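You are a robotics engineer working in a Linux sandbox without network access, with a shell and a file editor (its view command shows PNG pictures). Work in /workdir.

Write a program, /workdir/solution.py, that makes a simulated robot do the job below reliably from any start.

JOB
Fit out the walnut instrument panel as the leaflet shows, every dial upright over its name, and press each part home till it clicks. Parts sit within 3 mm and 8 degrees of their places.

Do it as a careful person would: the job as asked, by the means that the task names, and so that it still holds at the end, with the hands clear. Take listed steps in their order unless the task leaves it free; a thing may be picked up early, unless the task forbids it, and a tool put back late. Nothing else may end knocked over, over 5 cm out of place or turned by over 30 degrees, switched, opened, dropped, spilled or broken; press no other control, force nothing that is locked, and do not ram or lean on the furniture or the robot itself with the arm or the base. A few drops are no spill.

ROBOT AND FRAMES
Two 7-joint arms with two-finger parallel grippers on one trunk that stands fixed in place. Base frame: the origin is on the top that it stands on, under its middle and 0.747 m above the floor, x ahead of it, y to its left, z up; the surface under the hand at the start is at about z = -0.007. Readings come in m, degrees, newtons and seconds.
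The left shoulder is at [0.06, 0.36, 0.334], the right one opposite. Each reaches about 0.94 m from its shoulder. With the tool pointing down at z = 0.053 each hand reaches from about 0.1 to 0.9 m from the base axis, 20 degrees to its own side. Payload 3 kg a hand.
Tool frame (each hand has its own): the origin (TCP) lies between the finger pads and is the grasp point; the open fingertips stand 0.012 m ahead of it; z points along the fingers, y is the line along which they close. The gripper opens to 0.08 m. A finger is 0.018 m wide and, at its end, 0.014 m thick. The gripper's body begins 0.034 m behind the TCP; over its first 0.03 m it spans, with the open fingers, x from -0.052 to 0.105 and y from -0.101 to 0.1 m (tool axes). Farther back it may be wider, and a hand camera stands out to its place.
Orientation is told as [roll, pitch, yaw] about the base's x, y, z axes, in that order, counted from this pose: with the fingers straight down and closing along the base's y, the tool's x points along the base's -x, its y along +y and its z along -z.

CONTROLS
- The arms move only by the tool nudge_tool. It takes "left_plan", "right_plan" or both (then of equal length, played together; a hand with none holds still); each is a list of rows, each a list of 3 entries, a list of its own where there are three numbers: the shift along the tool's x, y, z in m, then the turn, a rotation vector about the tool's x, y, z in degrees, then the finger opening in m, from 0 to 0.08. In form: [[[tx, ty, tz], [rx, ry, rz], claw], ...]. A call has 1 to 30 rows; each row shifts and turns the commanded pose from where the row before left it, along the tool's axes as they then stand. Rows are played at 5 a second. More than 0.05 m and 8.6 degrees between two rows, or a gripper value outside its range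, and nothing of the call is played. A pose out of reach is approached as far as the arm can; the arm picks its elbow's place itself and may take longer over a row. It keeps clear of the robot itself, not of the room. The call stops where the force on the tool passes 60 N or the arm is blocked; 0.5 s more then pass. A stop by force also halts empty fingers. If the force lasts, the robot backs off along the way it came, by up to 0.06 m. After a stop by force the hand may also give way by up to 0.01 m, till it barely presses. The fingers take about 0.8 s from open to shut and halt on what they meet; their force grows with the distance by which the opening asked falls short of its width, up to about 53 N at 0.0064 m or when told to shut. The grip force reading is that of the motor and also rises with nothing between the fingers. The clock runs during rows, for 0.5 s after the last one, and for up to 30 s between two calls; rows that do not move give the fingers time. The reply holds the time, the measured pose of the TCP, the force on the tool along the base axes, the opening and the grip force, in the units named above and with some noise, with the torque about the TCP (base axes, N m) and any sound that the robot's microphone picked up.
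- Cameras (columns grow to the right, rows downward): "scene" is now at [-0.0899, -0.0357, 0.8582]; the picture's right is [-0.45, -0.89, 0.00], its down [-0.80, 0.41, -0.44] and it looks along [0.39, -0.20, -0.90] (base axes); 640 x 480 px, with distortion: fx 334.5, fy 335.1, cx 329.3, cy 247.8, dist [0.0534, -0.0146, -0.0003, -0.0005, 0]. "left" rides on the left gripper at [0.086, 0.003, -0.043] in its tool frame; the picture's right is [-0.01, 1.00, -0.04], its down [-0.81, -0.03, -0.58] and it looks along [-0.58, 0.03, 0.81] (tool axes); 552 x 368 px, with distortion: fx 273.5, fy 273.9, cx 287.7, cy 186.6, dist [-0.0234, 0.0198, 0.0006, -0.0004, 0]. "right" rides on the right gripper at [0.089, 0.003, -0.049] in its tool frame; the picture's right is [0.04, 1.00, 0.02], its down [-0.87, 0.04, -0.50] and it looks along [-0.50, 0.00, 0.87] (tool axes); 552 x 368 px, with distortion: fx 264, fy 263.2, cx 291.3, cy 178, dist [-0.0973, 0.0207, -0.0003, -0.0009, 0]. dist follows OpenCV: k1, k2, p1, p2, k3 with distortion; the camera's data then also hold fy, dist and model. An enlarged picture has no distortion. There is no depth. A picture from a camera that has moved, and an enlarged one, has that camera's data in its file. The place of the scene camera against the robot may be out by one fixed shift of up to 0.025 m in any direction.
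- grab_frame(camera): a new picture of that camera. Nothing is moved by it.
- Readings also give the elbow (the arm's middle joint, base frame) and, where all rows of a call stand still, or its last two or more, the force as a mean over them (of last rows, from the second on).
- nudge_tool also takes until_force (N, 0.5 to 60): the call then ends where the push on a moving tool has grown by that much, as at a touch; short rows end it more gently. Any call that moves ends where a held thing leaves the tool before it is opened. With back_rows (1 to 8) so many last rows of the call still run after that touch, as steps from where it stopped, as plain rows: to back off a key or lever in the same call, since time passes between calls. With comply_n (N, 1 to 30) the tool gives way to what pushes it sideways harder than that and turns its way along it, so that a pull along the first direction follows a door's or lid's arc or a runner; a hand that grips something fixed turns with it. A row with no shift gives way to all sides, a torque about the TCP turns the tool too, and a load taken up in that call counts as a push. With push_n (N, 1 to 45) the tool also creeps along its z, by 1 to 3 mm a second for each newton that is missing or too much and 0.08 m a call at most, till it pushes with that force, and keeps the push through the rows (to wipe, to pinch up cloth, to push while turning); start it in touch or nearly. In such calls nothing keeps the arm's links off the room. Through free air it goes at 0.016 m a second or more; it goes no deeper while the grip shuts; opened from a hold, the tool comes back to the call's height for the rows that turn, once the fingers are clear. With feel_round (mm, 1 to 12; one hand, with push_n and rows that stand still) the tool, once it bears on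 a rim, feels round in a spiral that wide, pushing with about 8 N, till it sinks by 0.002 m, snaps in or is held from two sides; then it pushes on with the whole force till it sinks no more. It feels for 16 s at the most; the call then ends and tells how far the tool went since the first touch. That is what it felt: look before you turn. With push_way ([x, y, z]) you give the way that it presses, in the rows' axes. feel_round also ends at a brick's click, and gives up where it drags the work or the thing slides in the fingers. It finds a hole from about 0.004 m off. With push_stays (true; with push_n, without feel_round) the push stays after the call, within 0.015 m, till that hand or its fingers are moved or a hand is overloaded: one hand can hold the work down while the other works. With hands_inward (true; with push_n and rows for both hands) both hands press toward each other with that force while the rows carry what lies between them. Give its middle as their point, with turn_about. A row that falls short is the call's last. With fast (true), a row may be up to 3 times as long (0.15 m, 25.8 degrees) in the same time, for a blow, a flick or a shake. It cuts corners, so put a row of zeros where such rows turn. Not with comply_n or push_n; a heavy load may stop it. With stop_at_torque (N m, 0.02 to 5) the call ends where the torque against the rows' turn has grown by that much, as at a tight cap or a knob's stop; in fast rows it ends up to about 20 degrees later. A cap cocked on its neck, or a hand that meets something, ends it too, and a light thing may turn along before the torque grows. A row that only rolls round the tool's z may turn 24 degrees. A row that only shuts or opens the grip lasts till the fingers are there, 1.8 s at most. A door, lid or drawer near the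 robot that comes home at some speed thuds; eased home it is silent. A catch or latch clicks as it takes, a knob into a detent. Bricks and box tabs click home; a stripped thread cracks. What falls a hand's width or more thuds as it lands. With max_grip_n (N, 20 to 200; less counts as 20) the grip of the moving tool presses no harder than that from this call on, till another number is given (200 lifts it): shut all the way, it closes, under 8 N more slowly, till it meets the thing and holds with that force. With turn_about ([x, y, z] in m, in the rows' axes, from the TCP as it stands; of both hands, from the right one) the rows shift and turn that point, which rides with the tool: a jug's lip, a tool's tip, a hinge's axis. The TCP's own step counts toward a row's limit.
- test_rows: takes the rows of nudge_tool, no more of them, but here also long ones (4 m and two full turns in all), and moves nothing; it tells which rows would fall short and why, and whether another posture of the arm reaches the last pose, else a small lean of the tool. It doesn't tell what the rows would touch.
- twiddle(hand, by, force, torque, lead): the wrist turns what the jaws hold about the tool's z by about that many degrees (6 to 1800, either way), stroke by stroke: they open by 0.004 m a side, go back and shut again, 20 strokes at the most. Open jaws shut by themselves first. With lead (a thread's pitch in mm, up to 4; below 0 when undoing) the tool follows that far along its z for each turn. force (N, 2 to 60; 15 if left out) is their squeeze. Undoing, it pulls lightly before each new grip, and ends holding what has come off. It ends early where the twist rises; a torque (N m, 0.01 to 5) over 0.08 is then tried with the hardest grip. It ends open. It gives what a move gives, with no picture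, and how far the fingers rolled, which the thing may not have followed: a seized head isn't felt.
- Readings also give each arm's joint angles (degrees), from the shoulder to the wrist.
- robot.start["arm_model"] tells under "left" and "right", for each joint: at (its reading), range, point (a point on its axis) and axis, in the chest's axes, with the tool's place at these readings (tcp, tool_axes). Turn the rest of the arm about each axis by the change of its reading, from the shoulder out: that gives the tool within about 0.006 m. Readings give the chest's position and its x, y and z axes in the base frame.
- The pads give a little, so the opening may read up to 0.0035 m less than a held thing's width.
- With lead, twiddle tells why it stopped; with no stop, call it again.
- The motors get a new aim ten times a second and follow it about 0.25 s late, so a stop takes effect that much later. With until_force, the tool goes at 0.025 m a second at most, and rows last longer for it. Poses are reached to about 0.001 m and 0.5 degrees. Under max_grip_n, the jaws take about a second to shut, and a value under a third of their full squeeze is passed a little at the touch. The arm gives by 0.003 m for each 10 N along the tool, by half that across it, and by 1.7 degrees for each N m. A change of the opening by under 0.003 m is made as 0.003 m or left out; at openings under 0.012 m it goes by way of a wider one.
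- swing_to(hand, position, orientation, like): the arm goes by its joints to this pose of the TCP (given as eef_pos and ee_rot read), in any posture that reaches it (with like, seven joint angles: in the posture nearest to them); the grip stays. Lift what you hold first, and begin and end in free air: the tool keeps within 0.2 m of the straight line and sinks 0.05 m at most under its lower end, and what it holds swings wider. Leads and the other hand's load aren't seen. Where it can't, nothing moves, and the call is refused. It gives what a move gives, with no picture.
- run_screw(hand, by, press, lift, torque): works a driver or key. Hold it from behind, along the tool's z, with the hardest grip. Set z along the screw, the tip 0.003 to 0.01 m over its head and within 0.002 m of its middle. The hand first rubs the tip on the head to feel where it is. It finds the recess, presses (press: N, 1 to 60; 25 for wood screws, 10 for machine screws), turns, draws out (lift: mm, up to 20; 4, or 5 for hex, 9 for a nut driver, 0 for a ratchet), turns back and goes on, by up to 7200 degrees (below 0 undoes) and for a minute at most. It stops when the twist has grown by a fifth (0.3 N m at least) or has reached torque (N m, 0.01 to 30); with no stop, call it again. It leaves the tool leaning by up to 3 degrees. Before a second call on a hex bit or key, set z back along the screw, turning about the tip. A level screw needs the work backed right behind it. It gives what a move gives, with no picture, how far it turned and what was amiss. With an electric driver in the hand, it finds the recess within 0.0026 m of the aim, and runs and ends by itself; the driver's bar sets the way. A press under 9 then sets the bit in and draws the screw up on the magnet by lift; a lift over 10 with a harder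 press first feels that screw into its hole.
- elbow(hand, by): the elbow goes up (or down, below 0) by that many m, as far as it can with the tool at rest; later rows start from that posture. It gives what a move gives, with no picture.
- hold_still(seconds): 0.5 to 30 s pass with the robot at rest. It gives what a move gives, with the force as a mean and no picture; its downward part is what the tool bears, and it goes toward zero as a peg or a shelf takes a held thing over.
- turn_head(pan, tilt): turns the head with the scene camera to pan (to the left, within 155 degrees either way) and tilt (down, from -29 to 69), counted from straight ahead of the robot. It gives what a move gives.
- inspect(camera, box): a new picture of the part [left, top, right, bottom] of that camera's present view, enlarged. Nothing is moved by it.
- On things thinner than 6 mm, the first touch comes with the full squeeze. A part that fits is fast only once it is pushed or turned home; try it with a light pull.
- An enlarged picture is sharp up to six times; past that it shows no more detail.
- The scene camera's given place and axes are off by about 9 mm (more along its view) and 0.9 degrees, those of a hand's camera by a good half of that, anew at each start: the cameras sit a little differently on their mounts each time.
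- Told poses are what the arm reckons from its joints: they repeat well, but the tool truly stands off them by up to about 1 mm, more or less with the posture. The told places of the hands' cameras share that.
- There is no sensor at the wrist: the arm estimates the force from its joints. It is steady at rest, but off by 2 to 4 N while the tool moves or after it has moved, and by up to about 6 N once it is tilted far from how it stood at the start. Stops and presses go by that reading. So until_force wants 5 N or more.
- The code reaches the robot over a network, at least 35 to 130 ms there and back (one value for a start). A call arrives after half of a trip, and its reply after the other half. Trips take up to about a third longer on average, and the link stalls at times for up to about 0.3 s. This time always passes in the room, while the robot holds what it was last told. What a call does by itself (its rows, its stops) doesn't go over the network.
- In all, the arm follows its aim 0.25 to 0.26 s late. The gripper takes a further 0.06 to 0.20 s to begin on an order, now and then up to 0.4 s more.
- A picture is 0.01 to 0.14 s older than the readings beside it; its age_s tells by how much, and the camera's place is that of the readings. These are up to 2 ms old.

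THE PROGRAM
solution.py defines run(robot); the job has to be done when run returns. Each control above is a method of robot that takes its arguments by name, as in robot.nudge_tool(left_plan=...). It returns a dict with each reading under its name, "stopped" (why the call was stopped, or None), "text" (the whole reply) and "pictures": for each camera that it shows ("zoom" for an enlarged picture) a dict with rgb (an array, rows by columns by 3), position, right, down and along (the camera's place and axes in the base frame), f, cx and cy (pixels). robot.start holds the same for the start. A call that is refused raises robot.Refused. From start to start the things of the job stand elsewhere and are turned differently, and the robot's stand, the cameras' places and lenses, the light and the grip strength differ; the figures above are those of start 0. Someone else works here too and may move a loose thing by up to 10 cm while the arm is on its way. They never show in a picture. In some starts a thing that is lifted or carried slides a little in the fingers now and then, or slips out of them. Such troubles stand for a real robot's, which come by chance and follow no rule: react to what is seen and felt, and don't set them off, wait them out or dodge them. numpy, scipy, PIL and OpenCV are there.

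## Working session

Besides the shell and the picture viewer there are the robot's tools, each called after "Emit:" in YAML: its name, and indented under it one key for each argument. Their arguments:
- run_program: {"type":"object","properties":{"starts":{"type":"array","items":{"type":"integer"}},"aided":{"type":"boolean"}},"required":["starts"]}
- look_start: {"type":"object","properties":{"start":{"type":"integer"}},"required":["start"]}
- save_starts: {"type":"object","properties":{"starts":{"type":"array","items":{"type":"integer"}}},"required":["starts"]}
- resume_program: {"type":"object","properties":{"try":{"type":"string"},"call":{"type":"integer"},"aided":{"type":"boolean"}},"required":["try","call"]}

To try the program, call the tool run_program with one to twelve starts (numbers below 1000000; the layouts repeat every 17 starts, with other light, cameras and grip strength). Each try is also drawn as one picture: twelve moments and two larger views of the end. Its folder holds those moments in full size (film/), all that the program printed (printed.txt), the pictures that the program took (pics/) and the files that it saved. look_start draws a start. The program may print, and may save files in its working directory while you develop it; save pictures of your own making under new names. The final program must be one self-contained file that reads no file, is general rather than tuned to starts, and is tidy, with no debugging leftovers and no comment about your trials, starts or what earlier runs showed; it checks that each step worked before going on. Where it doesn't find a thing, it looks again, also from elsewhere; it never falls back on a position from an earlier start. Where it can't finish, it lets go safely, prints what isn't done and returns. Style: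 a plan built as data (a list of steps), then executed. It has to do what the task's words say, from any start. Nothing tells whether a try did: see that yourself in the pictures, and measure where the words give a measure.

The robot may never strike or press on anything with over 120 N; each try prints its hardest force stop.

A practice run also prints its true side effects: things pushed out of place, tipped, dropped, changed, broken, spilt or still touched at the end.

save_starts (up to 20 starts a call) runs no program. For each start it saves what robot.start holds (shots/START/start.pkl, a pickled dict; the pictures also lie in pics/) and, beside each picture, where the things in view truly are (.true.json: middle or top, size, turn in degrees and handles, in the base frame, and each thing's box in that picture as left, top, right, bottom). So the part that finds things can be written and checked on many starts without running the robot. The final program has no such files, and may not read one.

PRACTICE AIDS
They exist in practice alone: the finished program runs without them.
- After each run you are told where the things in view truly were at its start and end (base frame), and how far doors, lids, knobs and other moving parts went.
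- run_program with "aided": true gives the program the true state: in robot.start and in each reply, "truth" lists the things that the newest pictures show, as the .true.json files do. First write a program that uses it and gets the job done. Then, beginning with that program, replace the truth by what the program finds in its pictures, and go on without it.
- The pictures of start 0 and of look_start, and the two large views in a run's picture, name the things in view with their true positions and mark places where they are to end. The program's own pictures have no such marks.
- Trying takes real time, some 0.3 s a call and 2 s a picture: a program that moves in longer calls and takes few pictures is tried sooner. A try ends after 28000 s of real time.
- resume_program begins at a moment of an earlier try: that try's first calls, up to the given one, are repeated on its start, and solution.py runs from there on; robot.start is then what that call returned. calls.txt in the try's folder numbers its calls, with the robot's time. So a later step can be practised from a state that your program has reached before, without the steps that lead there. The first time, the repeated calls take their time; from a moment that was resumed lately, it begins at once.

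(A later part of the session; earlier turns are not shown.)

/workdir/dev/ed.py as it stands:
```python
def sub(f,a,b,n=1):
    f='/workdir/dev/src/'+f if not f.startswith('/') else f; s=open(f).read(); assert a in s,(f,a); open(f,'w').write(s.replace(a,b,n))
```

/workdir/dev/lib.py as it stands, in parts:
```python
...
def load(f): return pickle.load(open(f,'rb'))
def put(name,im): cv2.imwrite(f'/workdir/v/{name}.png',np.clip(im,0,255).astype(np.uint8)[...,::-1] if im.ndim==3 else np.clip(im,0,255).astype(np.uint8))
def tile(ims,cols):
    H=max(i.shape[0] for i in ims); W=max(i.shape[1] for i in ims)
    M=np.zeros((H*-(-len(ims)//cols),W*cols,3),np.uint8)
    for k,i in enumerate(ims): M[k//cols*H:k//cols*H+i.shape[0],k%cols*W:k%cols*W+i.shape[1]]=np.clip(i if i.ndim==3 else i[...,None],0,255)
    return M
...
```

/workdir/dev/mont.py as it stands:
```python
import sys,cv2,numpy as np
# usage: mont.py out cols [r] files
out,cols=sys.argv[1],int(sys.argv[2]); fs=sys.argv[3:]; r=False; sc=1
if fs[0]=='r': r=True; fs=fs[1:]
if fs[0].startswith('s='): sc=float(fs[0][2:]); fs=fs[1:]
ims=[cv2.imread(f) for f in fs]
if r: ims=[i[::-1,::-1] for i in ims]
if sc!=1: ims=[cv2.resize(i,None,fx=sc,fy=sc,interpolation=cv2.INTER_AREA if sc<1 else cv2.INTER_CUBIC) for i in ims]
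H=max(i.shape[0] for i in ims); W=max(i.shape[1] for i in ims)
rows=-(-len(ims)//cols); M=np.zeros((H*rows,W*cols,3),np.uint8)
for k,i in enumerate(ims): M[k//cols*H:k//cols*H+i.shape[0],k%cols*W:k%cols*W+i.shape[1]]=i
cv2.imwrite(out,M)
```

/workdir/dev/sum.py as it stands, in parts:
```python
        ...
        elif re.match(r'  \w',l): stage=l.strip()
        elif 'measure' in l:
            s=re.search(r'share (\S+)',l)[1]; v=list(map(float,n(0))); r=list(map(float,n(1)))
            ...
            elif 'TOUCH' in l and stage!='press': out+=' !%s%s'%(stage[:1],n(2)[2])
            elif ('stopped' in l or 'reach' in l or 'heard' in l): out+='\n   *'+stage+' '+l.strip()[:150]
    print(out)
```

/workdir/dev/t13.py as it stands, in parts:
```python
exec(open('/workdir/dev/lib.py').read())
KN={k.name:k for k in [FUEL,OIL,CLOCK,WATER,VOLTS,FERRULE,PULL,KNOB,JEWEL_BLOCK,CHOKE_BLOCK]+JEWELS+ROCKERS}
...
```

Emit:
run_program:
  starts: [2,0,4]
  aided: true

```text
start 2: the program ran to its end; ended at 820 s after 452 calls; force stops 1, the hardest at 84 N; side effects: none; picture: runs/024_start2/film.png
truly, at the start (base frame, m): cream choke pull middle [0.537, 0.379, 0.027], turned 19.0 degrees; fuel gauge middle [0.318, 0.433, 0.016], turned -60.0 degrees; oil gauge middle [0.204, 0.362, 0.02], turned -64.0 degrees; dash clock middle [0.216, 0.291, 0.023], turned -72.0 degrees; water gauge middle [0.463, 0.321, 0.018], turned -100.0 degrees; volt gauge middle [0.34, 0.331, 0.021], turned -87.0 degrees; green warning jewel middle [0.325, -0.323, 0.021], turned -152.0 degrees; red warning jewel middle [0.362, -0.327, 0.021], turned 54.0 degrees; blue warning jewel middle [0.367, -0.285, 0.021], turned 19.0 degrees; yellow warning jewel middle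 [0.33, -0.281, 0.021], turned -29.0 degrees; orange warning jewel middle [0.358, -0.368, 0.021], turned -35.0 degrees; green warning jewel middle [0.321, -0.364, 0.021], turned -143.0 degrees; black dash rocker middle [0.431, -0.242, 0.013], turned -91.0 degrees; red dash rocker middle [0.431, -0.293, 0.013], turned -107.0 degrees; black dash rocker middle [0.422, -0.362, 0.013], turned -61.0 degrees; black dash rocker middle [0.522, -0.253, 0.013], turned -118.0 degrees
truly, at the end (base frame, m): cream choke pull middle [0.255, 0.012, 0.064], turned 20.0 degrees; fuel gauge middle [0.341, 0.158, 0.053], turned -86.0 degrees; oil gauge middle [0.344, 0.087, 0.05], turned -85.0 degrees; dash clock middle [0.347, 0.016, 0.046], turned -87.0 degrees; water gauge middle [0.35, -0.054, 0.051], turned -88.0 degrees; volt gauge middle [0.354, -0.125, 0.048], turned -88.0 degrees; green warning jewel middle [0.305, -0.163, 0.06], turned -152.0 degrees; red warning jewel middle [0.292, 0.12, 0.06], turned 25.0 degrees; blue warning jewel middle [0.295, 0.049, 0.06], turned 49.0 degrees; yellow warning jewel middle [0.299, -0.021, 0.06], turned -29.0 degrees; orange warning jewel middle [0.302, -0.092, 0.06], turned -34.0 degrees; green warning jewel middle [0.289, 0.191, 0.06], turned -148.0 degrees; black dash rocker middle [0.257, -0.041, 0.059], turned -87.0 degrees; red dash rocker middle [0.253, 0.065, 0.059], turned -87.0 degrees; black dash rocker middle [0.25, 0.118, 0.059], turned -88.0 degrees; black dash rocker middle [0.26, -0.094, 0.059], turned -88.0 degrees
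the choke pull has not clicked home

start 0: the program ran to its end; ended at 848 s after 492 calls; force stops 0; side effects: none; picture: runs/024_start0/film.png
truly, at the start (base frame, m): cream choke pull middle [0.475, 0.138, 0.028], turned 159.0 degrees; fuel gauge middle [0.318, 0.177, 0.015], turned -110.0 degrees; oil gauge middle [0.593, 0.035, 0.019], turned -87.0 degrees; dash clock middle [0.297, 0.074, 0.024], turned -97.0 degrees; water gauge middle [0.204, 0.147, 0.017], turned -79.0 degrees; volt gauge middle [0.401, 0.073, 0.021], turned -81.0 degrees; green warning jewel middle [0.216, -0.576, 0.02], turned 33.0 degrees; red warning jewel middle [0.162, -0.656, 0.02], turned 128.0 degrees; blue warning jewel middle [0.126, -0.632, 0.02], turned 149.0 degrees; yellow warning jewel middle [0.181, -0.552, 0.02], turned 151.0 degrees; orange warning jewel middle [0.153, -0.592, 0.02], turned 110.0 degrees; green warning jewel middle [0.189, -0.616, 0.02], turned 2.0 degrees; black dash rocker middle [0.308, -0.573, 0.011], turned -66.0 degrees; red dash rocker middle [0.324, -0.623, 0.011], turned 102.0 degrees; black dash rocker middle [0.324, -0.675, 0.011], turned 67.0 degrees; black dash rocker middle [0.532, -0.488, 0.011], turned -149.0 degrees
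truly, at the end (base frame, m): cream choke pull middle [0.253, -0.216, 0.07], turned 143.0 degrees; fuel gauge middle [0.362, -0.054, 0.058], turned -91.0 degrees; oil gauge middle [0.361, -0.136, 0.054], turned -90.0 degrees; dash clock middle [0.359, -0.218, 0.05], turned -90.0 degrees; water gauge middle [0.358, -0.3, 0.056], turned -91.0 degrees; volt gauge middle [0.357, -0.382, 0.052], turned -92.0 degrees; green warning jewel middle [0.298, -0.422, 0.066], turned 63.0 degrees; red warning jewel middle [0.303, -0.094, 0.066], turned 172.0 degrees; blue warning jewel middle [0.302, -0.176, 0.066], turned -91.0 degrees; yellow warning jewel middle [0.3, -0.258, 0.066], turned -134.0 degrees; orange warning jewel middle [0.299, -0.34, 0.066], turned 156.0 degrees; green warning jewel middle [0.304, -0.012, 0.066], turned 46.0 degrees; black dash rocker middle [0.254, -0.093, 0.065], turned 89.0 degrees; red dash rocker middle [0.253, -0.155, 0.065], turned -91.0 degrees; black dash rocker middle [0.332, 0.097, 0.011], turned 26.0 degrees; black dash rocker middle [0.25, -0.34, 0.065], turned -91.0 degrees
Not done: black rocker (57, -53): no hand can bring the black rocker to its seat.
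the choke pull has not clicked home

start 4: the program crashed; ended at 481 s after 413 calls; force stops 0; side effects: dp jewel is still touched; picture: runs/024_start4/film.png
truly, at the start (base frame, m): cream choke pull middle [0.442, 0.53, 0.034], turned -100.0 degrees; oil gauge middle [0.365, 0.443, 0.025], turned -130.0 degrees; dash clock middle [0.28, 0.432, 0.03], turned -91.0 degrees; water gauge middle [0.273, 0.571, 0.023], turned -89.0 degrees; volt gauge middle [0.534, 0.385, 0.027], turned -86.0 degrees; green warning jewel middle [0.237, -0.243, 0.026], turned 77.0 degrees; red warning jewel middle [0.236, -0.194, 0.026], turned 7.0 degrees; blue warning jewel middle [0.194, -0.244, 0.026], turned -149.0 degrees; yellow warning jewel middle [0.239, -0.292, 0.026], turned -17.0 degrees; orange warning jewel middle [0.193, -0.195, 0.026], turned -143.0 degrees; green warning jewel middle [0.195, -0.293, 0.026], turned -115.0 degrees; black dash rocker middle [0.336, -0.245, 0.017], turned 64.0 degrees; red dash rocker middle [0.339, -0.176, 0.017], turned 71.0 degrees; black dash rocker middle [0.314, -0.323, 0.017], turned -136.0 degrees; black dash rocker middle [0.432, -0.164, 0.017], turned -96.0 degrees; chrome choke ferrule middle [0.454, 0.571, 0.038], turned -2.0 degrees
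truly, at the end (base frame, m): cream choke pull middle [0.442, 0.53, 0.034], turned -100.0 degrees; fuel gauge middle [0.344, 0.3, 0.064], turned -93.0 degrees; oil gauge middle [0.34, 0.218, 0.06], turned -93.0 degrees; dash clock middle [0.337, 0.136, 0.056], turned -93.0 degrees; water gauge middle [0.333, 0.054, 0.062], turned -93.0 degrees; volt gauge middle [0.329, -0.029, 0.058], turned -91.0 degrees; red warning jewel middle [0.284, 0.262, 0.072], turned 52.0 degrees; blue warning jewel middle [0.28, 0.179, 0.072], turned -164.0 degrees; yellow warning jewel middle [0.276, 0.097, 0.072], turned 13.0 degrees; orange warning jewel middle [0.273, 0.015, 0.072], turned -98.0 degrees; green warning jewel middle [0.195, -0.292, 0.037], turned -115.0 degrees; black dash rocker middle [0.336, -0.245, 0.017], turned 64.0 degrees; red dash rocker middle [0.339, -0.176, 0.017], turned 71.0 degrees; black dash rocker middle [0.314, -0.323, 0.017], turned -136.0 degrees; black dash rocker middle [0.432, -0.164, 0.017], turned -96.0 degrees; chrome choke ferrule middle [0.454, 0.571, 0.038], turned -2.0 degrees
Not done: green jewel (190, -8): no hand can bring the green jewel to its seat.
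Not done: black rocker (-114, -53): the left hand did not get through: out of reach.
Not done: red rocker (-57, -53): the left hand did not get through: out of reach.
Not done: black rocker (57, -53): the left hand did not get through: out of reach.
Not done: black rocker (114, -53): the left hand did not get through: out of reach.
Not done: choke ferrule (0, -53): no hand can bring the choke ferrule to its seat.
Not done: choke pull (0, -53): no hand can bring the choke pull to its seat.
Not done: knob (-174, -53): the left hand did not get through: out of reach.
Not done: knob (174, -53): the left hand did not get through: out of reach.
Traceback (most recent call last):
  File "solution.py", line 1643, in run
    fitter.withdraw()
    ~~~~~~~~~~~~~~~^^
  File "solution.py", line 1622, in withdraw
    self.place.make_way_for(None)
    ~~~~~~~~~~~~~~~~~~~~~~~^^^^^^
  File "solution.py", line 1296, in make_way_for
    self.park(self.working)
    ~~~~~~~~~^^^^^^^^^^^^^^
  File "solution.py", line 1309, in park
    self.travel(name, (np.array([0.31, 0.43 * SIDE[name], 0.7]), tool_axes(0, 18)), settle=settle)
    ~~~~~~~~~~~^^^^^^^^^^^^^^^^^^^^^^^^^^^^^^^^^^^^^^^^^^^^^^^^^^^^^^^^^^^^^^^^^^^^^^^^^^^^^^^^^^^
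  File "solution.py", line 1305, in travel
    raise Trouble(f"the {name} hand did not get through: {arms.reading['stopped'] or 'out of reach'}")
<run_path>.Trouble: the left hand did not get through: out of reach
```

```bash
cd /workdir; python3 dev/sum.py
```

```text
# runs/024_start0
cal {'left': 106, 'right': 134} [309.5 -217.0 69.0] -90.99 1.0813
fuel -152 R c0.2 g135/0 t.83 c.71
   *press 174.3 r n6 [361.9 -52.5 93.2] [44 0 -0] e[-0.2 1.0 5.3] F[-1 -0 5] w40.9/0 {'until_force': 8.0} stopped in row 6 (right hand): TOUCH SNAP@p(-1 0 11)
oil -76 L c2.0 g-45/-8 t.08 [-0.2 3.4 0][0 0 0] dial 113.0/0.06
   !! the oil gauge is not where it was looked, missing []
oil -76 L c0.2 g30/0 t.83 c.66
   *press 237.1 l n6 [360.9 -135.5 93.3] [-61 -0 -0] e[0.3 0.2 5.4] F[-1 1 2] w41.4/0 {'until_force': 8.0} stopped in row 6 (left hand): TOUCH SNAP@p(-3 4 15)
clock 0 L c0.4 g15/0 t.84 c.59
   *press 264.2 l n6 [359.3 -218.1 93.5] [-76 0 0] e[0.1 -0.3 5.6] F[-1 1 3] w41.6/0 {'until_force': 8.0} stopped in row 6 (left hand): TOUCH SNAP@p(-1 7 24)
water 76 R c1.5 g150/16 t.87 c.69 SNAP@p(-1 1 -0)
volts 152 R c1.6 g135/16 t.89 c.71 SNAP@p(-0 0 -0)
green jewel -190 R c2.4 g0/16 t.91 c.77 SNAP@c(1 0 -2)
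   *press 355.4 r n4 [299.7 -8.5 98.2] [-31 16 -0] e[-0.1 0.2 4.0] F[-0 1 2] w0.0/37 {'until_force': 8.0} stopped in row 4 (right hand): TOUCH
red jewel -114 R c0.9 g0/8 t.85 c.64 !c19.3 SNAP@p(-1 0 -1)
blue jewel -38 R c2.4 g0/-22 t.56 [0.6 1.6 0][0 0 0] c.83 !c21.1 !c21.1 !c20.9 !c20.9 !c20.9 !c21.0 !c20.9 !c20.9 !c20.8 !c19.6 !c19.1 !c19.2 !c19.3 SNAP@p(0 -0 -1)
yellow jewel 38 R c3.5 g0/35 t.80 c.45 SNAP@p(-0 3 -0)
orange jewel 114 R c2.5 g0/30 t.76 c.81 !c1.1
   *press 483.5 r n4 [297.8 -340.1 100.5] [-1 30 0] e[0.9 -0.1 5.4] F[-1 2 1] w0.0/36 {'until_force': 8.0} stopped in row 4 (right hand): TOUCH SNAP@p(-7 -0 26)
green jewel 190 R c2.4 g0/30 t.88 c.83 !c0.8 SNAP@p(-1 1 1)
black rocker -114 R c4.7 g0/8 t.67 c.35 !c10.2
   *press 533.9 r n5 [253.7 -99.5 97.7] [89 8 -0] e[-0.5 0.5 5.5] F[-1 -0 1] w0.0/26 {'until_force': 8.0} stopped in row 5 (right hand): TOUCH SNAP@p(-7 -10 41)
red rocker -57 R c4.7 g0/23 t.67 c.54
   *press 565.7 r n5 [253.1 -157.8 99.2] [89 23 -0] e[-0.1 0.2 5.5] F[-2 1 -1] w0.0/41 {'until_force': 8.0} stopped in row 5 (right hand): TOUCH SNAP@p(-4 -8 42)
black rocker 57 R RELAY c2.7 g0/0 t.58Traceback (most recent call last):
  File "/workdir/dev/sum.py", line 13, in <module>
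    s=re.search(r'share (\S+)',l)[1]; v=list(map(float,n(0))); r=list(map(float,n(1)))
      ~~~~~~~~~~~~~~~~~~~~~~~~~~~^^^
TypeError: 'NoneType' object is not subscriptable
```

```bash
cd /workdir && python3 - <<'E'
exec(open('dev/ed.py').read())
sub('/workdir/dev/sum.py',"elif 'measure' in l:","elif l.startswith('   measure'):")
sub('/workdir/dev/sum.py',"            elif ('stopped' in l","            elif 'TOUCH' in l: pass\n            elif ('stopped' in l")
E
python3 dev/sum.py 24:0 | tail -n +17; python3 dev/sum.py 24:2; python3 dev/sum.py 24:4 | cut -c1-220 | head -40
```

```text
red rocker -57 R c4.7 g0/23 t.67 c.54 SNAP@p(-4 -8 42)
black rocker 57 R RELAY c2.7 g0/0 t.58
black rocker 57 L c2.0 g90/23 t.69 [1.5 0.7 0][0 0 0.4]
   *insert 626.3 l n26 [249.8 68.4 114.2] [-38 23 0] e[0.0 346.0 0.1] F[-1 0 -1] w0.0/41  stopped in row 9 (left hand): the held thing left the tool; the command
   !! the left hand did not get through: stopped in row 9 (left hand): the held thing left the tool
black rocker 57 L c1.9 g90/23 t.00
   !! the black rocker is not where it was looked, missing ['black rocker']
black rocker 57 R RELAY c8.6 g90/60 t.78
   !! the black rocker could not be brought into its seat
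black rocker 114 R c4.3 g90/45 t.81 c.31 SNAP@p(-5 3 45)
   !! no hand can bring the black rocker to its seat
ferrule 0 L c2.2 g0/23 t.85 c.76 SNAP@p(-2 10 46)
pull 0 L c0.8 g0/8 t.53 c.55
   !! the choke pull has not clicked home
knob -174 R c1.8 g0/-8 t.54 c.53 !c1.1 SNAP@p(-5 -7 39)
knob 174 R c4.8 g0/45 t.50 c.65 [2.1 0 -8.4][0 -3.3 0] !c1.9 SNAP@p(-6 2 47)
# runs/024_start2
cal {'left': 167, 'right': 188} [303.8 14.5 62.3] -87.28 0.9321
fuel -152 L c2.1 g45/23 t.82 c.71 SNAP@p(-5 3 22)
   !! no hand can bring the oil gauge to its seat
   test_rows: no right ['row 10 (row 10: the arm would meet the other arm; short by 0.158 m and 0.0 degrees; another posture of the arm reaches the last pose)']
clock 0 R c5.3 g45/35 t.88 c.75 SNAP@p(-1 -4 23)
water 76 L c0.3 g30/0 t.87 c.75 SNAP@p(-2 4 27)
volts 152 L c2.0 g30/23 t.84 c.73 SNAP@p(-3 4 17)
oil -76 R c6.2 g45/45 t.80 c.86 SNAP@p(-1 -2 24)
green jewel -190 R c3.4 g0/30 t.93 c.97 SNAP@p(0 -1 4)
red jewel -114 R c3.1 g0/16 t.87 c.90 !c1.6 SNAP@p(-3 -6 20)
blue jewel -38 R c1.5 g0/8 t.84 c.69 !c17.9 !c17.6 !c17.6 !c17.6 !c17.6 !c17.7 !c18.1 !c18.2 !c18.0 !c18.3 !c17.7 SNAP@p(-0 -1 2)
yellow jewel 38 L c0.9 g0/0 t.61 c.79 SNAP@c(0 -1 0)
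orange jewel 114 R c1.4 g0/16 t.82 [1.3 -0.2 0][0 0 0] c.86 !c0.9 SNAP@p(-1 -1 2)
green jewel 190 L c1.6 g0/0 t.83 c.60 SNAP@p(-2 3 16)
black rocker -114 R c2.1 g90/23 t.79 c.70 !c10.0 !c10.0 SNAP@p(0 -2 2)
red rocker -57 R c2.3 g90/0 t.84 c.74 SNAP@p(-2 -7 20)
black rocker 57 R c0.3 g90/0 t.74 c.46 SNAP@p(-4 -4 22)
   !! no hand can bring the black rocker to its seat
black rocker 114 R RELAY c4.9 g0/-22 t.63
black rocker 114 R c1.2 g90/0 t.73 c.53 SNAP@p(-0 0 1)
ferrule 0 L c1.2 g0/8 t.95 c.72 !c1.6 SNAP@p(-2 8 43)
pull 0 L c0.8 g0/8 t.56 c.76 [-1.4 -0.3 0.9][0 -0.1 0]
   !! the choke pull has not clicked home
knob -174 R c2.1 g0/16 t.61 c.49 SNAP@p(-3 -9 46)
knob 174 R c2.1 g0/16 t.60 c.49 SNAP@p(-4 -6 38)
# runs/024_start4
cal {'left': 125, 'right': 132} [286.6 137.7 75.1] -92.59 1.0809
   !! no hand can bring the fuel gauge to its seat
oil -76 L c4.5 g165/16 t.83 c.68 SNAP@p(-6 -2 29)
clock 0 L c4.4 g150/40 t.85 c.83 SNAP@p(-9 0 47)
water 76 L c1.2 g150/16 t.84 c.69 SNAP@p(-2 -1 0)
volts 152 L c0.5 g30/0 t.91 c.73 SNAP@p(-3 6 27)
fuel -152 L c6.3 g150/45 t.71 c.82 SNAP@p(-7 -1 26)
green jewel -190 L c3.3 g0/35 t.92 c.84 [-0.2 0.2 1.7][0 -0.2 0] !c2.5 SNAP@p(-1 -0 -0)
red jewel -114 L c4.0 g0/30 t.99 c.71 !c1.2 SNAP@p(-6 3 27)
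blue jewel -38 L c3.0 g0/16 t.97 c.78 !c0.8 SNAP@p(-0 -0 -0)
yellow jewel 38 L c0.4 g0/0 t.67 c.85 SNAP@c(-1 1 -1)
orange jewel 114 L c1.8 g0/16 t.82 c.85 !c1.1 SNAP@p(-0 -2 0)
   test_rows: no left ["row 10, 11 (row 10: the arm would meet the robot's body; short by 0.064 m and 0.0 degrees; another posture of the arm reaches the last pose)"]
green jewel 190 L c1.5 g0/-8 t.61
   *insert 449.5 l n27 [193.1 -292.8 50.1] [-152 -8 -0] e[-74.4 -225.5 -80.4] F[-2 -0 -1] w17.3/63   {'left hand out of reach, approached as far as the arm can':
   !! the left hand did not get through: out of reach
   *put_back 450.5 l n5 [193.2 -293.0 55.5] [-152 -8 -0] e[0.1 -0.2 -24.6] F[-1 1 -3] w17.3/63   {'left hand out of reach, approached as far as the arm can': "row 
   *set_down 451.2 l n17 [193.2 -293.1 55.5] [-152 -8 -0] e[0.0 0.4 -34.3] F[-1 1 -2] w17.3/63   {'left hand out of reach, approached as far as the arm can': "row 
   !! the left hand did not get through: out of reach
   test_rows: no left ["row 1, 2, 3, 4, 5, 6, 7, 8, 9, 10, 11 (row 1: the arm would meet the robot's body; short by 0.155 m and 0.0 degrees; another posture of the arm reaches the last pose)"]
   test_rows: no left ["row 1, 2, 3, 4, 5, 6, 7, 8, 9 (row 1: the arm would meet the robot's body; short by 0.155 m and 0.0 degrees; another posture of the arm reaches the last pose)"]
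   test_rows: no left ["row 1, 2, 3 (row 1: the arm would meet the robot's body; short by 0.155 m and 0.0 degrees; another posture of the arm reaches the last pose)"]
   test_rows: no left ["row 1, 2 (row 1: the arm would meet the robot's body; short by 0.155 m and 0.0 degrees; another posture of the arm reaches the last pose)"]
   test_rows: no left ["row 1, 9, 10, 11, 12, 13, 14 (row 1: the arm would meet the robot's body; short by 0.155 m and 0.0 degrees; another posture of the arm reaches the last pose)"]
   !! no hand can bring the green jewel to its seat
   *set_down 453.6 l n30 [193.2 -293.1 55.5] [-152 -8 -0] e[-116.8 -723.1 -644.5] F[-1 1 -3] w17.3/63   {'left hand out of reach, approached as far as the arm can'
   !! the left hand did not get through: out of reach
   *set_down 454.6 l n30 [193.2 -293.1 55.5] [-152 -8 -0] e[-116.8 -723.1 -644.5] F[-1 1 -2] w17.3/63   {'left hand out of reach, approached as far as the arm can'
   !! the left hand did not get through: out of reach
   test_rows: no left ["row 1 (row 1: the arm would meet the robot's body; short by 0.155 m and 0.0 degrees; another posture of the arm reaches the last pose)"]
   *set_down 456.2 l n30 [193.2 -293.1 55.5] [-152 -8 -0] e[-116.8 -723.1 -644.5] F[-1 1 -3] w17.3/63   {'left hand out of reach, approached as far as the arm can'
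   !! the left hand did not get through: out of reach
   test_rows: no left ["row 1 (row 1: the arm would meet the robot's body; short by 0.155 m and 0.0 degrees; another posture of the arm reaches the last pose)"]
   test_rows: no left ["row 1 (row 1: the arm would meet the robot's body; short by 0.155 m and 0.0 degrees; another posture of the arm reaches the last pose)"]
   test_rows: no left ["row 1 (row 1: the arm would meet the robot's body; short by 0.155 m and 0.0 degrees; another posture of the arm reaches the last pose)"]
   test_rows: no left ["row 1 (row 1: the arm would meet the robot's body; short by 0.155 m and 0.0 degrees; another posture of the arm reaches the last pose)"]
   test_rows: no left ["row 1 (row 1: the arm would meet the robot's body; short by 0.155 m and 0.0 degrees; another posture of the arm reaches the last pose)"]
   test_rows: no left ["row 1 (row 1: the arm would meet the robot's body; short by 0.155 m and 0.0 degrees; another posture of the arm reaches the last pose)"]
   test_rows: no left ["row 1 (row 1: the arm would meet the robot's body; short by 0.155 m and 0.0 degrees; another posture of the arm reaches the last pose)"]
```

```bash
cd /workdir; for s in 2 0; do awk '/== choke pull/{p=1} /== knob/{p=0} p' runs/024_start$s/log.txt | cut -c1-150 | sed -n '9,28p'; done; python3 - <<'E'
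exec(open('dev/lib.py').read())
def stream(f):
    o=[];f=open(f,'rb')
    while True:
        try:o.append(pickle.load(f))
        except EOFError:return o
open('dev/lib.py','a').write('''def stream(f):
    o=[];f=open(f,'rb')
    while True:
        try:o.append(pickle.load(f))
        except Exception:return o
''')
ims=[m['view']['rgb'][::-1,::-1] for r in ('024_start2','024_start0') for m in stream(f'runs/{r}/measures.pkl') if m['kind']=='choke pull']
put('a',tile(ims,2))
E
ls v/*.png | head -50
```

```text
  check_hold
   measure check_hold [-1.4 -0.3 0.9] [0.0 -0.1 0.0] share 0.76 TRUE cream choke pull d[1 0 -0] yaw 19.0/-88 tilt 0
   726.8 l n3 [254.3 9.7 117.7] [-87 8 0] e[-0.5 -0.8 -0.5] F[-2 -1 1] w19.2/41   {'stops so far': '1, the hardest at 84 N'}
   729.3 l n9 [255.3 11.2 84.9] [-87 8 0] e[0.5 0.7 0.5] F[-2 -1 -0] w19.2/41 {'until_force': 8.0}  {'stops so far': '1, the hardest at 84 N'}
  let_go
   730.8 l n1 [255.4 11.2 84.0] [-87 8 0] e[0.4 0.3 -0.7] F[-2 -1 -0] w26.3/0   {'stops so far': '1, the hardest at 84 N'}
   732.0 l n3 [254.9 11.2 104.0] [-87 8 0] e[-0.3 0.2 -0.4] F[0 -2 -0] w26.3/0   {'stops so far': '1, the hardest at 84 N'}
  press
   733.2 l n1 [254.9 11.1 104.0] [-87 8 0] e[-0.2 -0.0 -0.2] F[-0 -2 -0] w0.0/30   {'stops so far': '1, the hardest at 84 N'}
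   734.3 l n2 [253.3 19.4 105.0] [-88 8 0] e[-0.8 0.1 1.0] F[1 -2 -1] w0.0/30   {'stops so far': '1, the hardest at 84 N'}
   735.8 l n4 [254.2 18.7 99.4] [-88 8 0] e[0.1 -0.6 4.9] F[-1 -0 0] w0.0/31 {'until_force': 8.0} stopped in row 4 (left hand): TOUCH {'stops so far':
   737.0 l n3 [253.7 18.7 99.4] [-88 8 0] e[-0.1 -0.4 4.2] F[-0 2 12] w0.0/31   {'stops so far': '1, the hardest at 84 N'}
   738.2 l n3 [254.0 18.4 99.1] [-87 8 0] e[0.5 -1.0 3.9] F[-3 4 25] w0.0/30   {'stops so far': '1, the hardest at 84 N'}
   739.4 l n3 [254.0 18.5 99.1] [-88 7 0] e[0.7 -1.1 4.2] F[-1 6 33] w0.0/30   {'stops so far': '1, the hardest at 84 N'}
   740.6 l n3 [254.0 18.6 98.9] [-88 7 0] e[0.3 -1.4 4.0] F[-2 6 47] w0.0/30   {'stops so far': '1, the hardest at 84 N'}
   741.5 l n1 [254.0 18.6 98.9] [-88 7 0] e[0.6 -1.5 1.2] F[-2 4 49] w0.0/30   {'stops so far': '1, the hardest at 84 N'}
   742.3 l n1 [253.9 18.7 98.9] [-88 6 0] e[0.7 -1.9 1.1] F[-0 -1 47] w0.0/31   {'stops so far': '1, the hardest at 84 N'}
   743.2 l n1 [253.9 18.7 98.9] [-88 6 0] e[0.6 -1.1 1.7] F[-1 -1 50] w0.0/29   {'stops so far': '1, the hardest at 84 N'}
   744.0 l n1 [254.0 18.8 98.5] [-87 6 0] e[0.7 -0.7 0.9] F[2 1 53] w0.0/30   {'stops so far': '1, the hardest at 84 N'}
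   745.4 l n4 [254.2 18.4 113.0] [-88 8 0] e[-2.8 6.3 -19.2] F[0 -1 -1] w0.0/30   {'stops so far': '1, the hardest at 84 N'}
  check_hold
   measure check_hold [-0.4 0.5 0.9] [0.0 -0.1 0.0] share 0.55 TRUE cream choke pull d[0 -0 -0] yaw 144.0/-61 tilt 1
   756.6 l n3 [251.7 -217.1 131.3] [-61 8 0] e[-0.5 -0.1 0.2] F[-0 0 1] w22.3/53   
   759.4 l n11 [252.2 -216.8 93.5] [-61 8 0] e[-0.0 0.2 1.0] F[-1 0 -0] w22.3/53 {'until_force': 8.0}  
  let_go
   760.3 l n1 [252.3 -216.8 93.2] [-61 8 0] e[0.1 0.1 0.2] F[-0 1 -0] w29.4/0   
   761.5 l n3 [251.7 -216.7 114.9] [-61 8 0] e[-0.6 0.2 -0.7] F[-1 1 -1] w29.4/0   
  press
   762.6 l n1 [251.8 -216.4 115.8] [-61 8 0] e[-0.2 0.4 0.5] F[0 0 -1] w0.0/37   
   763.6 l n2 [248.4 -210.2 116.1] [-61 8 0] e[-0.3 -0.5 0.3] F[0 1 0] w0.0/37   
   765.1 l n4 [248.2 -210.3 109.3] [-61 8 -0] e[-0.5 -0.6 4.3] F[0 -0 2] w0.0/37 {'until_force': 8.0} stopped in row 4 (left hand): TOUCH 
   766.3 l n3 [248.5 -210.5 109.2] [-61 8 -0] e[0.3 0.0 4.1] F[-1 2 10] w0.0/37   
   767.4 l n3 [248.5 -210.6 109.2] [-61 8 -0] e[0.3 -0.3 4.2] F[-1 5 18] w0.0/37   
   768.6 l n3 [248.5 -210.6 109.1] [-61 7 -0] e[0.3 -0.9 4.1] F[-3 7 27] w0.0/37   
   769.8 l n3 [248.4 -210.6 109.0] [-61 7 -0] e[0.5 -1.3 4.1] F[-3 11 38] w0.0/38   
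   770.9 l n3 [248.4 -210.5 108.9] [-61 6 -0] e[0.7 -2.0 3.9] F[-2 8 43] w0.0/37   
   771.9 l n2 [248.4 -210.4 108.9] [-61 6 -0] e[0.3 -1.3 2.6] F[-0 5 46] w0.0/37   
   772.6 l n1 [248.4 -210.3 108.9] [-61 6 -0] e[0.2 -1.3 3.2] F[-2 4 50] w0.0/37   
   773.4 l n1 [248.4 -210.3 108.8] [-61 6 -0] e[0.3 -0.7 0.6] F[0 3 51] w0.0/36   
   774.7 l n4 [249.8 -210.7 122.3] [-61 8 -0] e[-0.9 6.3 -26.2] F[-2 0 1] w0.0/38   
v/a.png
v/b.png
v/sc0.png
v/sc1.png
v/sc2.png
```

View /workdir/v/a.png

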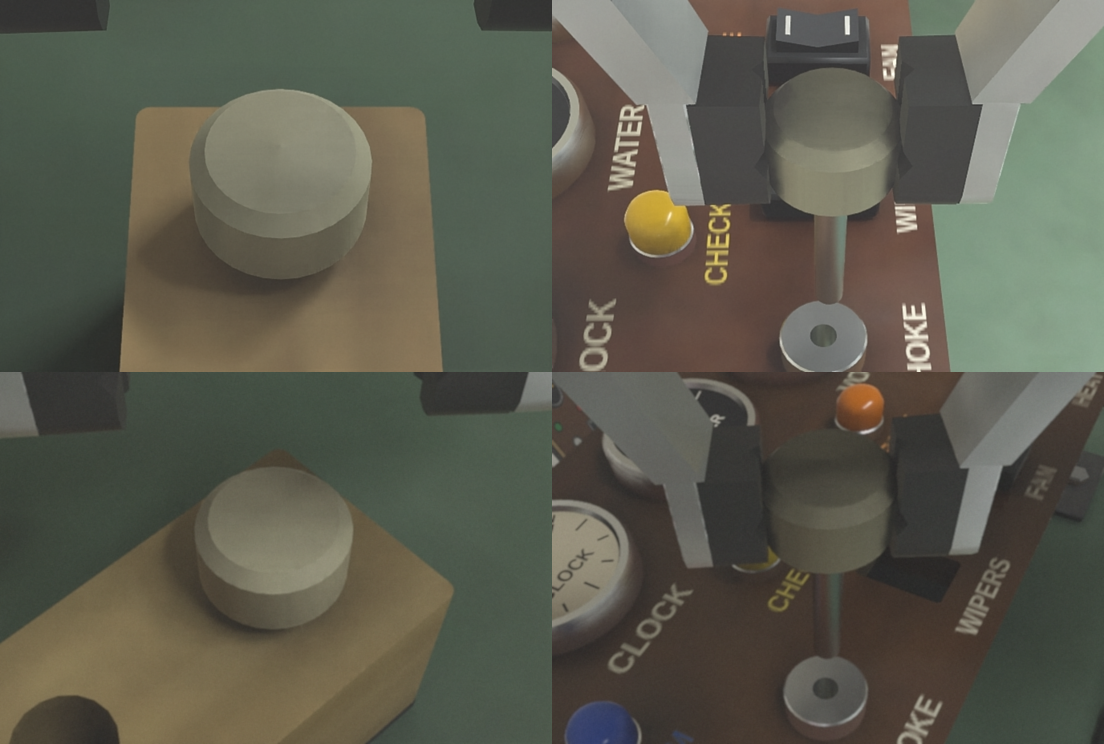

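```bash
cd /workdir && ls runs | head -30; ls runs/001*/pics | head -30; cat runs/017*/printed.txt | tail -40 | cut -c1-170
```

```text
002_start2
003_start2
004_start2
007_start0
007_start11
007_start16
007_start7
008_start0
009_start2
010_start2
011_start0
011_start9
012_start1
012_start2
012_start3
012_start4
012_start5
012_start6
012_start7
012_start8
013_start10
013_start11
013_start12
013_start13
013_start14
013_start15
013_start16
014_start2
015_start2
016_start2
shut t 76.9 p [ 0.1 -0.4  0.3] F [ 0.4 -1.4  0.3] w 0.0151 41.0  {}
lift t 78.7 p [-0.3 -0.5 80.2] F [ 0.6 -0.7  1.5] w 0.0151 41.3  {}
over t 95.7 p [ 1.1  0.8 48.7] F [1.7 0.2 1.7] w 0.0151 41.2  {}
down t 97.9 p [-0.   0.8 24.9] F [0.2 1.  1.5] w 0.0151 40.9  {}
23.0/1 21.8/2 20.0/1 18.9/2 17.4/2 15.6/0 14.4/2 13.7/4 13.7/8 13.7/14 13.7/18 13.6/25 13.6/27 13.6/34 13.6/37 13.6/43 13.6/47
end t 112.0 p [ 0.4  0.8 13.6] F [ -7.9 -10.8  47.1] w 0.0148 40.7  {}
eased t 113.0 p [ 0.5  0.7 13.6] F [-0.8 -1.6 11.8] w 0.0148 41.4  {}
open t 115.1 p [ 0.4  0.7 13.5] F [1.1 0.6 1.3] w 0.0338 0.2  {}
at t 129.4 p [-0.4 -0.6  0.1] F [-0.7 -1.7  1.3] w 0.0398 0.1  {}
shut t 130.6 p [-0.3 -0.7  0.2] F [-0.6 -1.7  1.7] w 0.0203 41.2  {}
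lift t 132.4 p [-1.1 -0.7 79.9] F [1.6 0.8 1.5] w 0.0203 40.7  {}
over t 149.3 p [-0.5  0.6 49.2] F [ 0.4 -0.7  1.3] w 0.0203 41.3  {}
down t 151.5 p [-0.3  0.7 34.6] F [ 1.  -1.7  1.1] w 0.0203 40.7 stopped in row 7 (right hand): the force on the tool changed by as muc {}
34.6/4 34.6/11 34.6/14 34.5/20 34.5/23 34.5/31 34.1/32 22.1/1 21.3/0 19.7/0 18.2/0 18.0/3 17.9/10 17.9/14 17.8/20 17.1/22snap 17.1/28 17.1/33 17.0/38 17.0/41 16.6/47
end t 169.2 p [-0.7  0.4 16.6] F [ -8.9 -13.3  46.6] w 0.0203 41.1  {}
eased t 170.2 p [-0.7  0.4 16.6] F [-1.4 -0.9  2.9] w 0.0203 41.0  {}
open t 171.5 p [-0.2  0.5 15.4] F [ 0.5 -0.8  1.4] w 0.0403 0.2  {}
ferrule refined [-3.  -3.9 -0. ] 0.6666666666666666
at t 187.1 p [0.5 0.1 0.2] F [-1.5 -2.1  0.1] w 0.0398 0.1  {}
shut t 188.4 p [ 0.7 -0.4  0.3] F [-0.9 -1.7 -0.6] w 0.0195 41.3  {}
lift t 190.1 p [-0.2  0.8 79.9] F [-1.6 -1.3 -0.2] w 0.0195 41.1  {}
over t 210.6 p [-1.4  1.2 44.3] F [-1.5 -1.1  0.3] w 0.0195 41.5  {}
down t 212.6 p [ 0.1 -0.3 26.4] F [ 2.2 -2.3  0.9] w 0.0195 40.8  {}
24.9/2 22.9/0 21.3/1 20.0/1 18.5/2 16.9/1 15.8/1 14.0/1 13.9/5 13.9/8 13.9/13 13.8/20 13.7/32 13.3/35 12.9/33 12.6/29 11.7/30 11.6/35 11.5/38 11.5/44 11.5/46
end t 229.9 p [ 0.6 -1.4 11.5] F [-3.9  8.8 46.3] w 0.0192 41.5  {}
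eased t 231.0 p [ 0.5 -1.4 11.7] F [ 0.5 -0.4 15.6] w 0.0192 40.8  {}
open t 232.7 p [ 0.4 -1.4 11.7] F [-1.1 -1.4  2. ] w 0.0403 0.0  {}
at t 247.7 p [-0.6  0.3  0.1] F [-1.9 -1.3  0.9] w 0.0403 0.1  {}
shut t 248.9 p [-0.6  0.3  0.2] F [-1.9 -1.2  1. ] w 0.019 40.6  {}
lift t 250.7 p [-0.3  0.  79.9] F [-1.2  0.4 -1.4] w 0.019 41.4  {}
over t 270.9 p [-0.  -0.8 72.1] F [-0.7 -3.  -1.3] w 0.019 41.1  {}
down t 273.2 p [ 0.4 -0.8 53.5] F [-0.6 -2.8  0.8] w 0.019 40.5 stopped in row 8 (left hand): the force on the tool changed by as much {}
52.3/1 50.7/0 48.5/-0 47.3/-1 45.6/-1 44.5/-0 42.6/-0 41.6/0 40.1/1 38.2/1 37.0/0 35.5/1 33.6/1 32.4/1 30.8/1 29.8/0 28.1/2 26.3/0 25.4/0 25.3/6 25.2/9 25.2/12 25.2/18 25
end t 299.0 p [ 0.7 -1.4 22.5] F [-6.4 15.7 48.6] w 0.019 41.2  {}
eased t 300.0 p [ 0.6 -1.5 22.5] F [-0.6  3.8 11.9] w 0.019 41.3  {}
open t 301.4 p [ 0.6 -1.6 22.5] F [-0.9 -1.8 -0.3] w 0.04 0.1  {}
knob refined [ 1.1 -1.1  0. ] 1.0
at t 316.0 p [-1.3 -0.1 21.4] F [-0.1 -0.1  4.5] w 0.0442 0.0 stopped in row 4 (right hand): the force on the tool passed its limit  {'stops so far': '1, the hardest at 6
shut t 317.3 p [-1.4 -0.2 21.3] F [ 0.6 -0.1  1.9] w 0.0 31.5  {'stops so far': '1, the hardest at 60 N'}
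lift t 318.8 p [ 0.6  0.1 80.5] F [ 1.6 -0.8 -0.1] w 0.0 31.6  {'stops so far': '1, the hardest at 60 N'}ls: cannot access 'runs/001*/pics': No such file or directory
```

```bash
cd /workdir && grep "^52.3" runs/017*/printed.txt; python3 dev/mont.py 2>&1 | tail -1; ls runs/002_start2/pics runs/003_start2/pics runs/004_start2/pics | tr '\n' ' ' | cut -c1-1200; grep -B3 -A3 "passed its limit" runs/024_start2/log.txt | cut -c1-200
```

```text
52.3/1 50.7/0 48.5/-0 47.3/-1 45.6/-1 44.5/-0 42.6/-0 41.6/0 40.1/1 38.2/1 37.0/0 35.5/1 33.6/1 32.4/1 30.8/1 29.8/0 28.1/2 26.3/0 25.4/0 25.3/6 25.2/9 25.2/12 25.2/18 25.1/21 25.1/27 25.0/30 23.3/32snap 23.1/35 22.9/39 22.5/42 22.5/49
IndexError: list index out of range
runs/002_start2/pics: 000_left.json 000_left.png 000_right.json 000_right.png 000_scene.json 000_scene.png  runs/003_start2/pics: 000_left.json 000_left.png 000_right.json 000_right.png 000_scene.json 000_scene.png 003_right.json 003_right.png 004_zoom.json 004_zoom.png 005_zoom.json 005_zoom.png 006_zoom.json 006_zoom.png 007_zoom.json 007_zoom.png 008_zoom.json 008_zoom.png 009_zoom.json 009_zoom.png 010_zoom.json 010_zoom.png 011_zoom.json 011_zoom.png 012_zoom.json 012_zoom.png 013_zoom.json 013_zoom.png 016_right.json 016_right.png 017_zoom.json 017_zoom.png 018_zoom.json 018_zoom.png 019_zoom.json 019_zoom.png 020_zoom.json 020_zoom.png 021_left.json 021_left.png 023_right.json 023_right.png  runs/004_start2/pics: 000_left.json 000_left.png 000_right.json 000_right.png 000_scene.json 000_scene.png 002_right.json 002_right.png 003_zoom.json 003_zoom.png 004_zoom.json 004_zoom.png 007_right.json 007_right.png 008_zoom.json 008_zoom.png 009_zoom.json 009_zoom.png 010_zoom.json 010_zoom.png 011_zoom.json 011_zoom.png 014_right.json 014_right.png 015_zoom.json 015_zoom.png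 018_right.json 018_right.png 019_zoom.json 019_zoom.png 021_left.json 021_left.png 022_zoom.json 022_zoom.png
  press
   672.2 r n1 [258.8 -93.8 99.9] [3 0 0] e[0.2 0.2 0.2] F[-0 -2 -1] w0.0/28   
   673.0 r n1 [259.4 -93.6 99.9] [3 0 0] e[-0.1 0.4 0.0] F[-1 -2 0] w0.0/28   
   674.6 r n5 [259.5 -94.2 87.4] [3 0 0] e[0.0 -0.2 5.0] F[-0 0 1] w0.0/0 {'until_force': 8.0} stopped in row 5 (right hand): the force on the tool passed its limit at 84 N (the readings are from afte
   675.6 r n2 [259.6 -94.8 101.5] [3 0 0] e[0.1 -0.6 0.1] F[-0 -1 0] w0.0/0   {'stops so far': '1, the hardest at 84 N'}
   680.5 r n19 [310.1 -429.5 699.7] [-0 18 -0] e[0.1 0.5 -0.3] F[-1 -2 3] w0.0/0   {'stops so far': '1, the hardest at 84 N'}
== choke ferrule (0, -53) left direct cost 1.2 grip [0 8 0] spin 0 from [535 417 42] width 20.5
```

```bash
cd /workdir; python3 - <<'E'
import cv2,numpy as np,glob
fs=sorted(glob.glob('runs/003_start2/pics/0[01]*_zoom.png'))[:12]
ims=[cv2.resize(cv2.imread(f)[::-1,::-1],(368,248)) for f in fs]
cv2.imwrite('v/a.png',np.vstack([np.hstack(ims[i:i+3]) for i in range(0,12,3)]))
E
```

```text
(no output)
```

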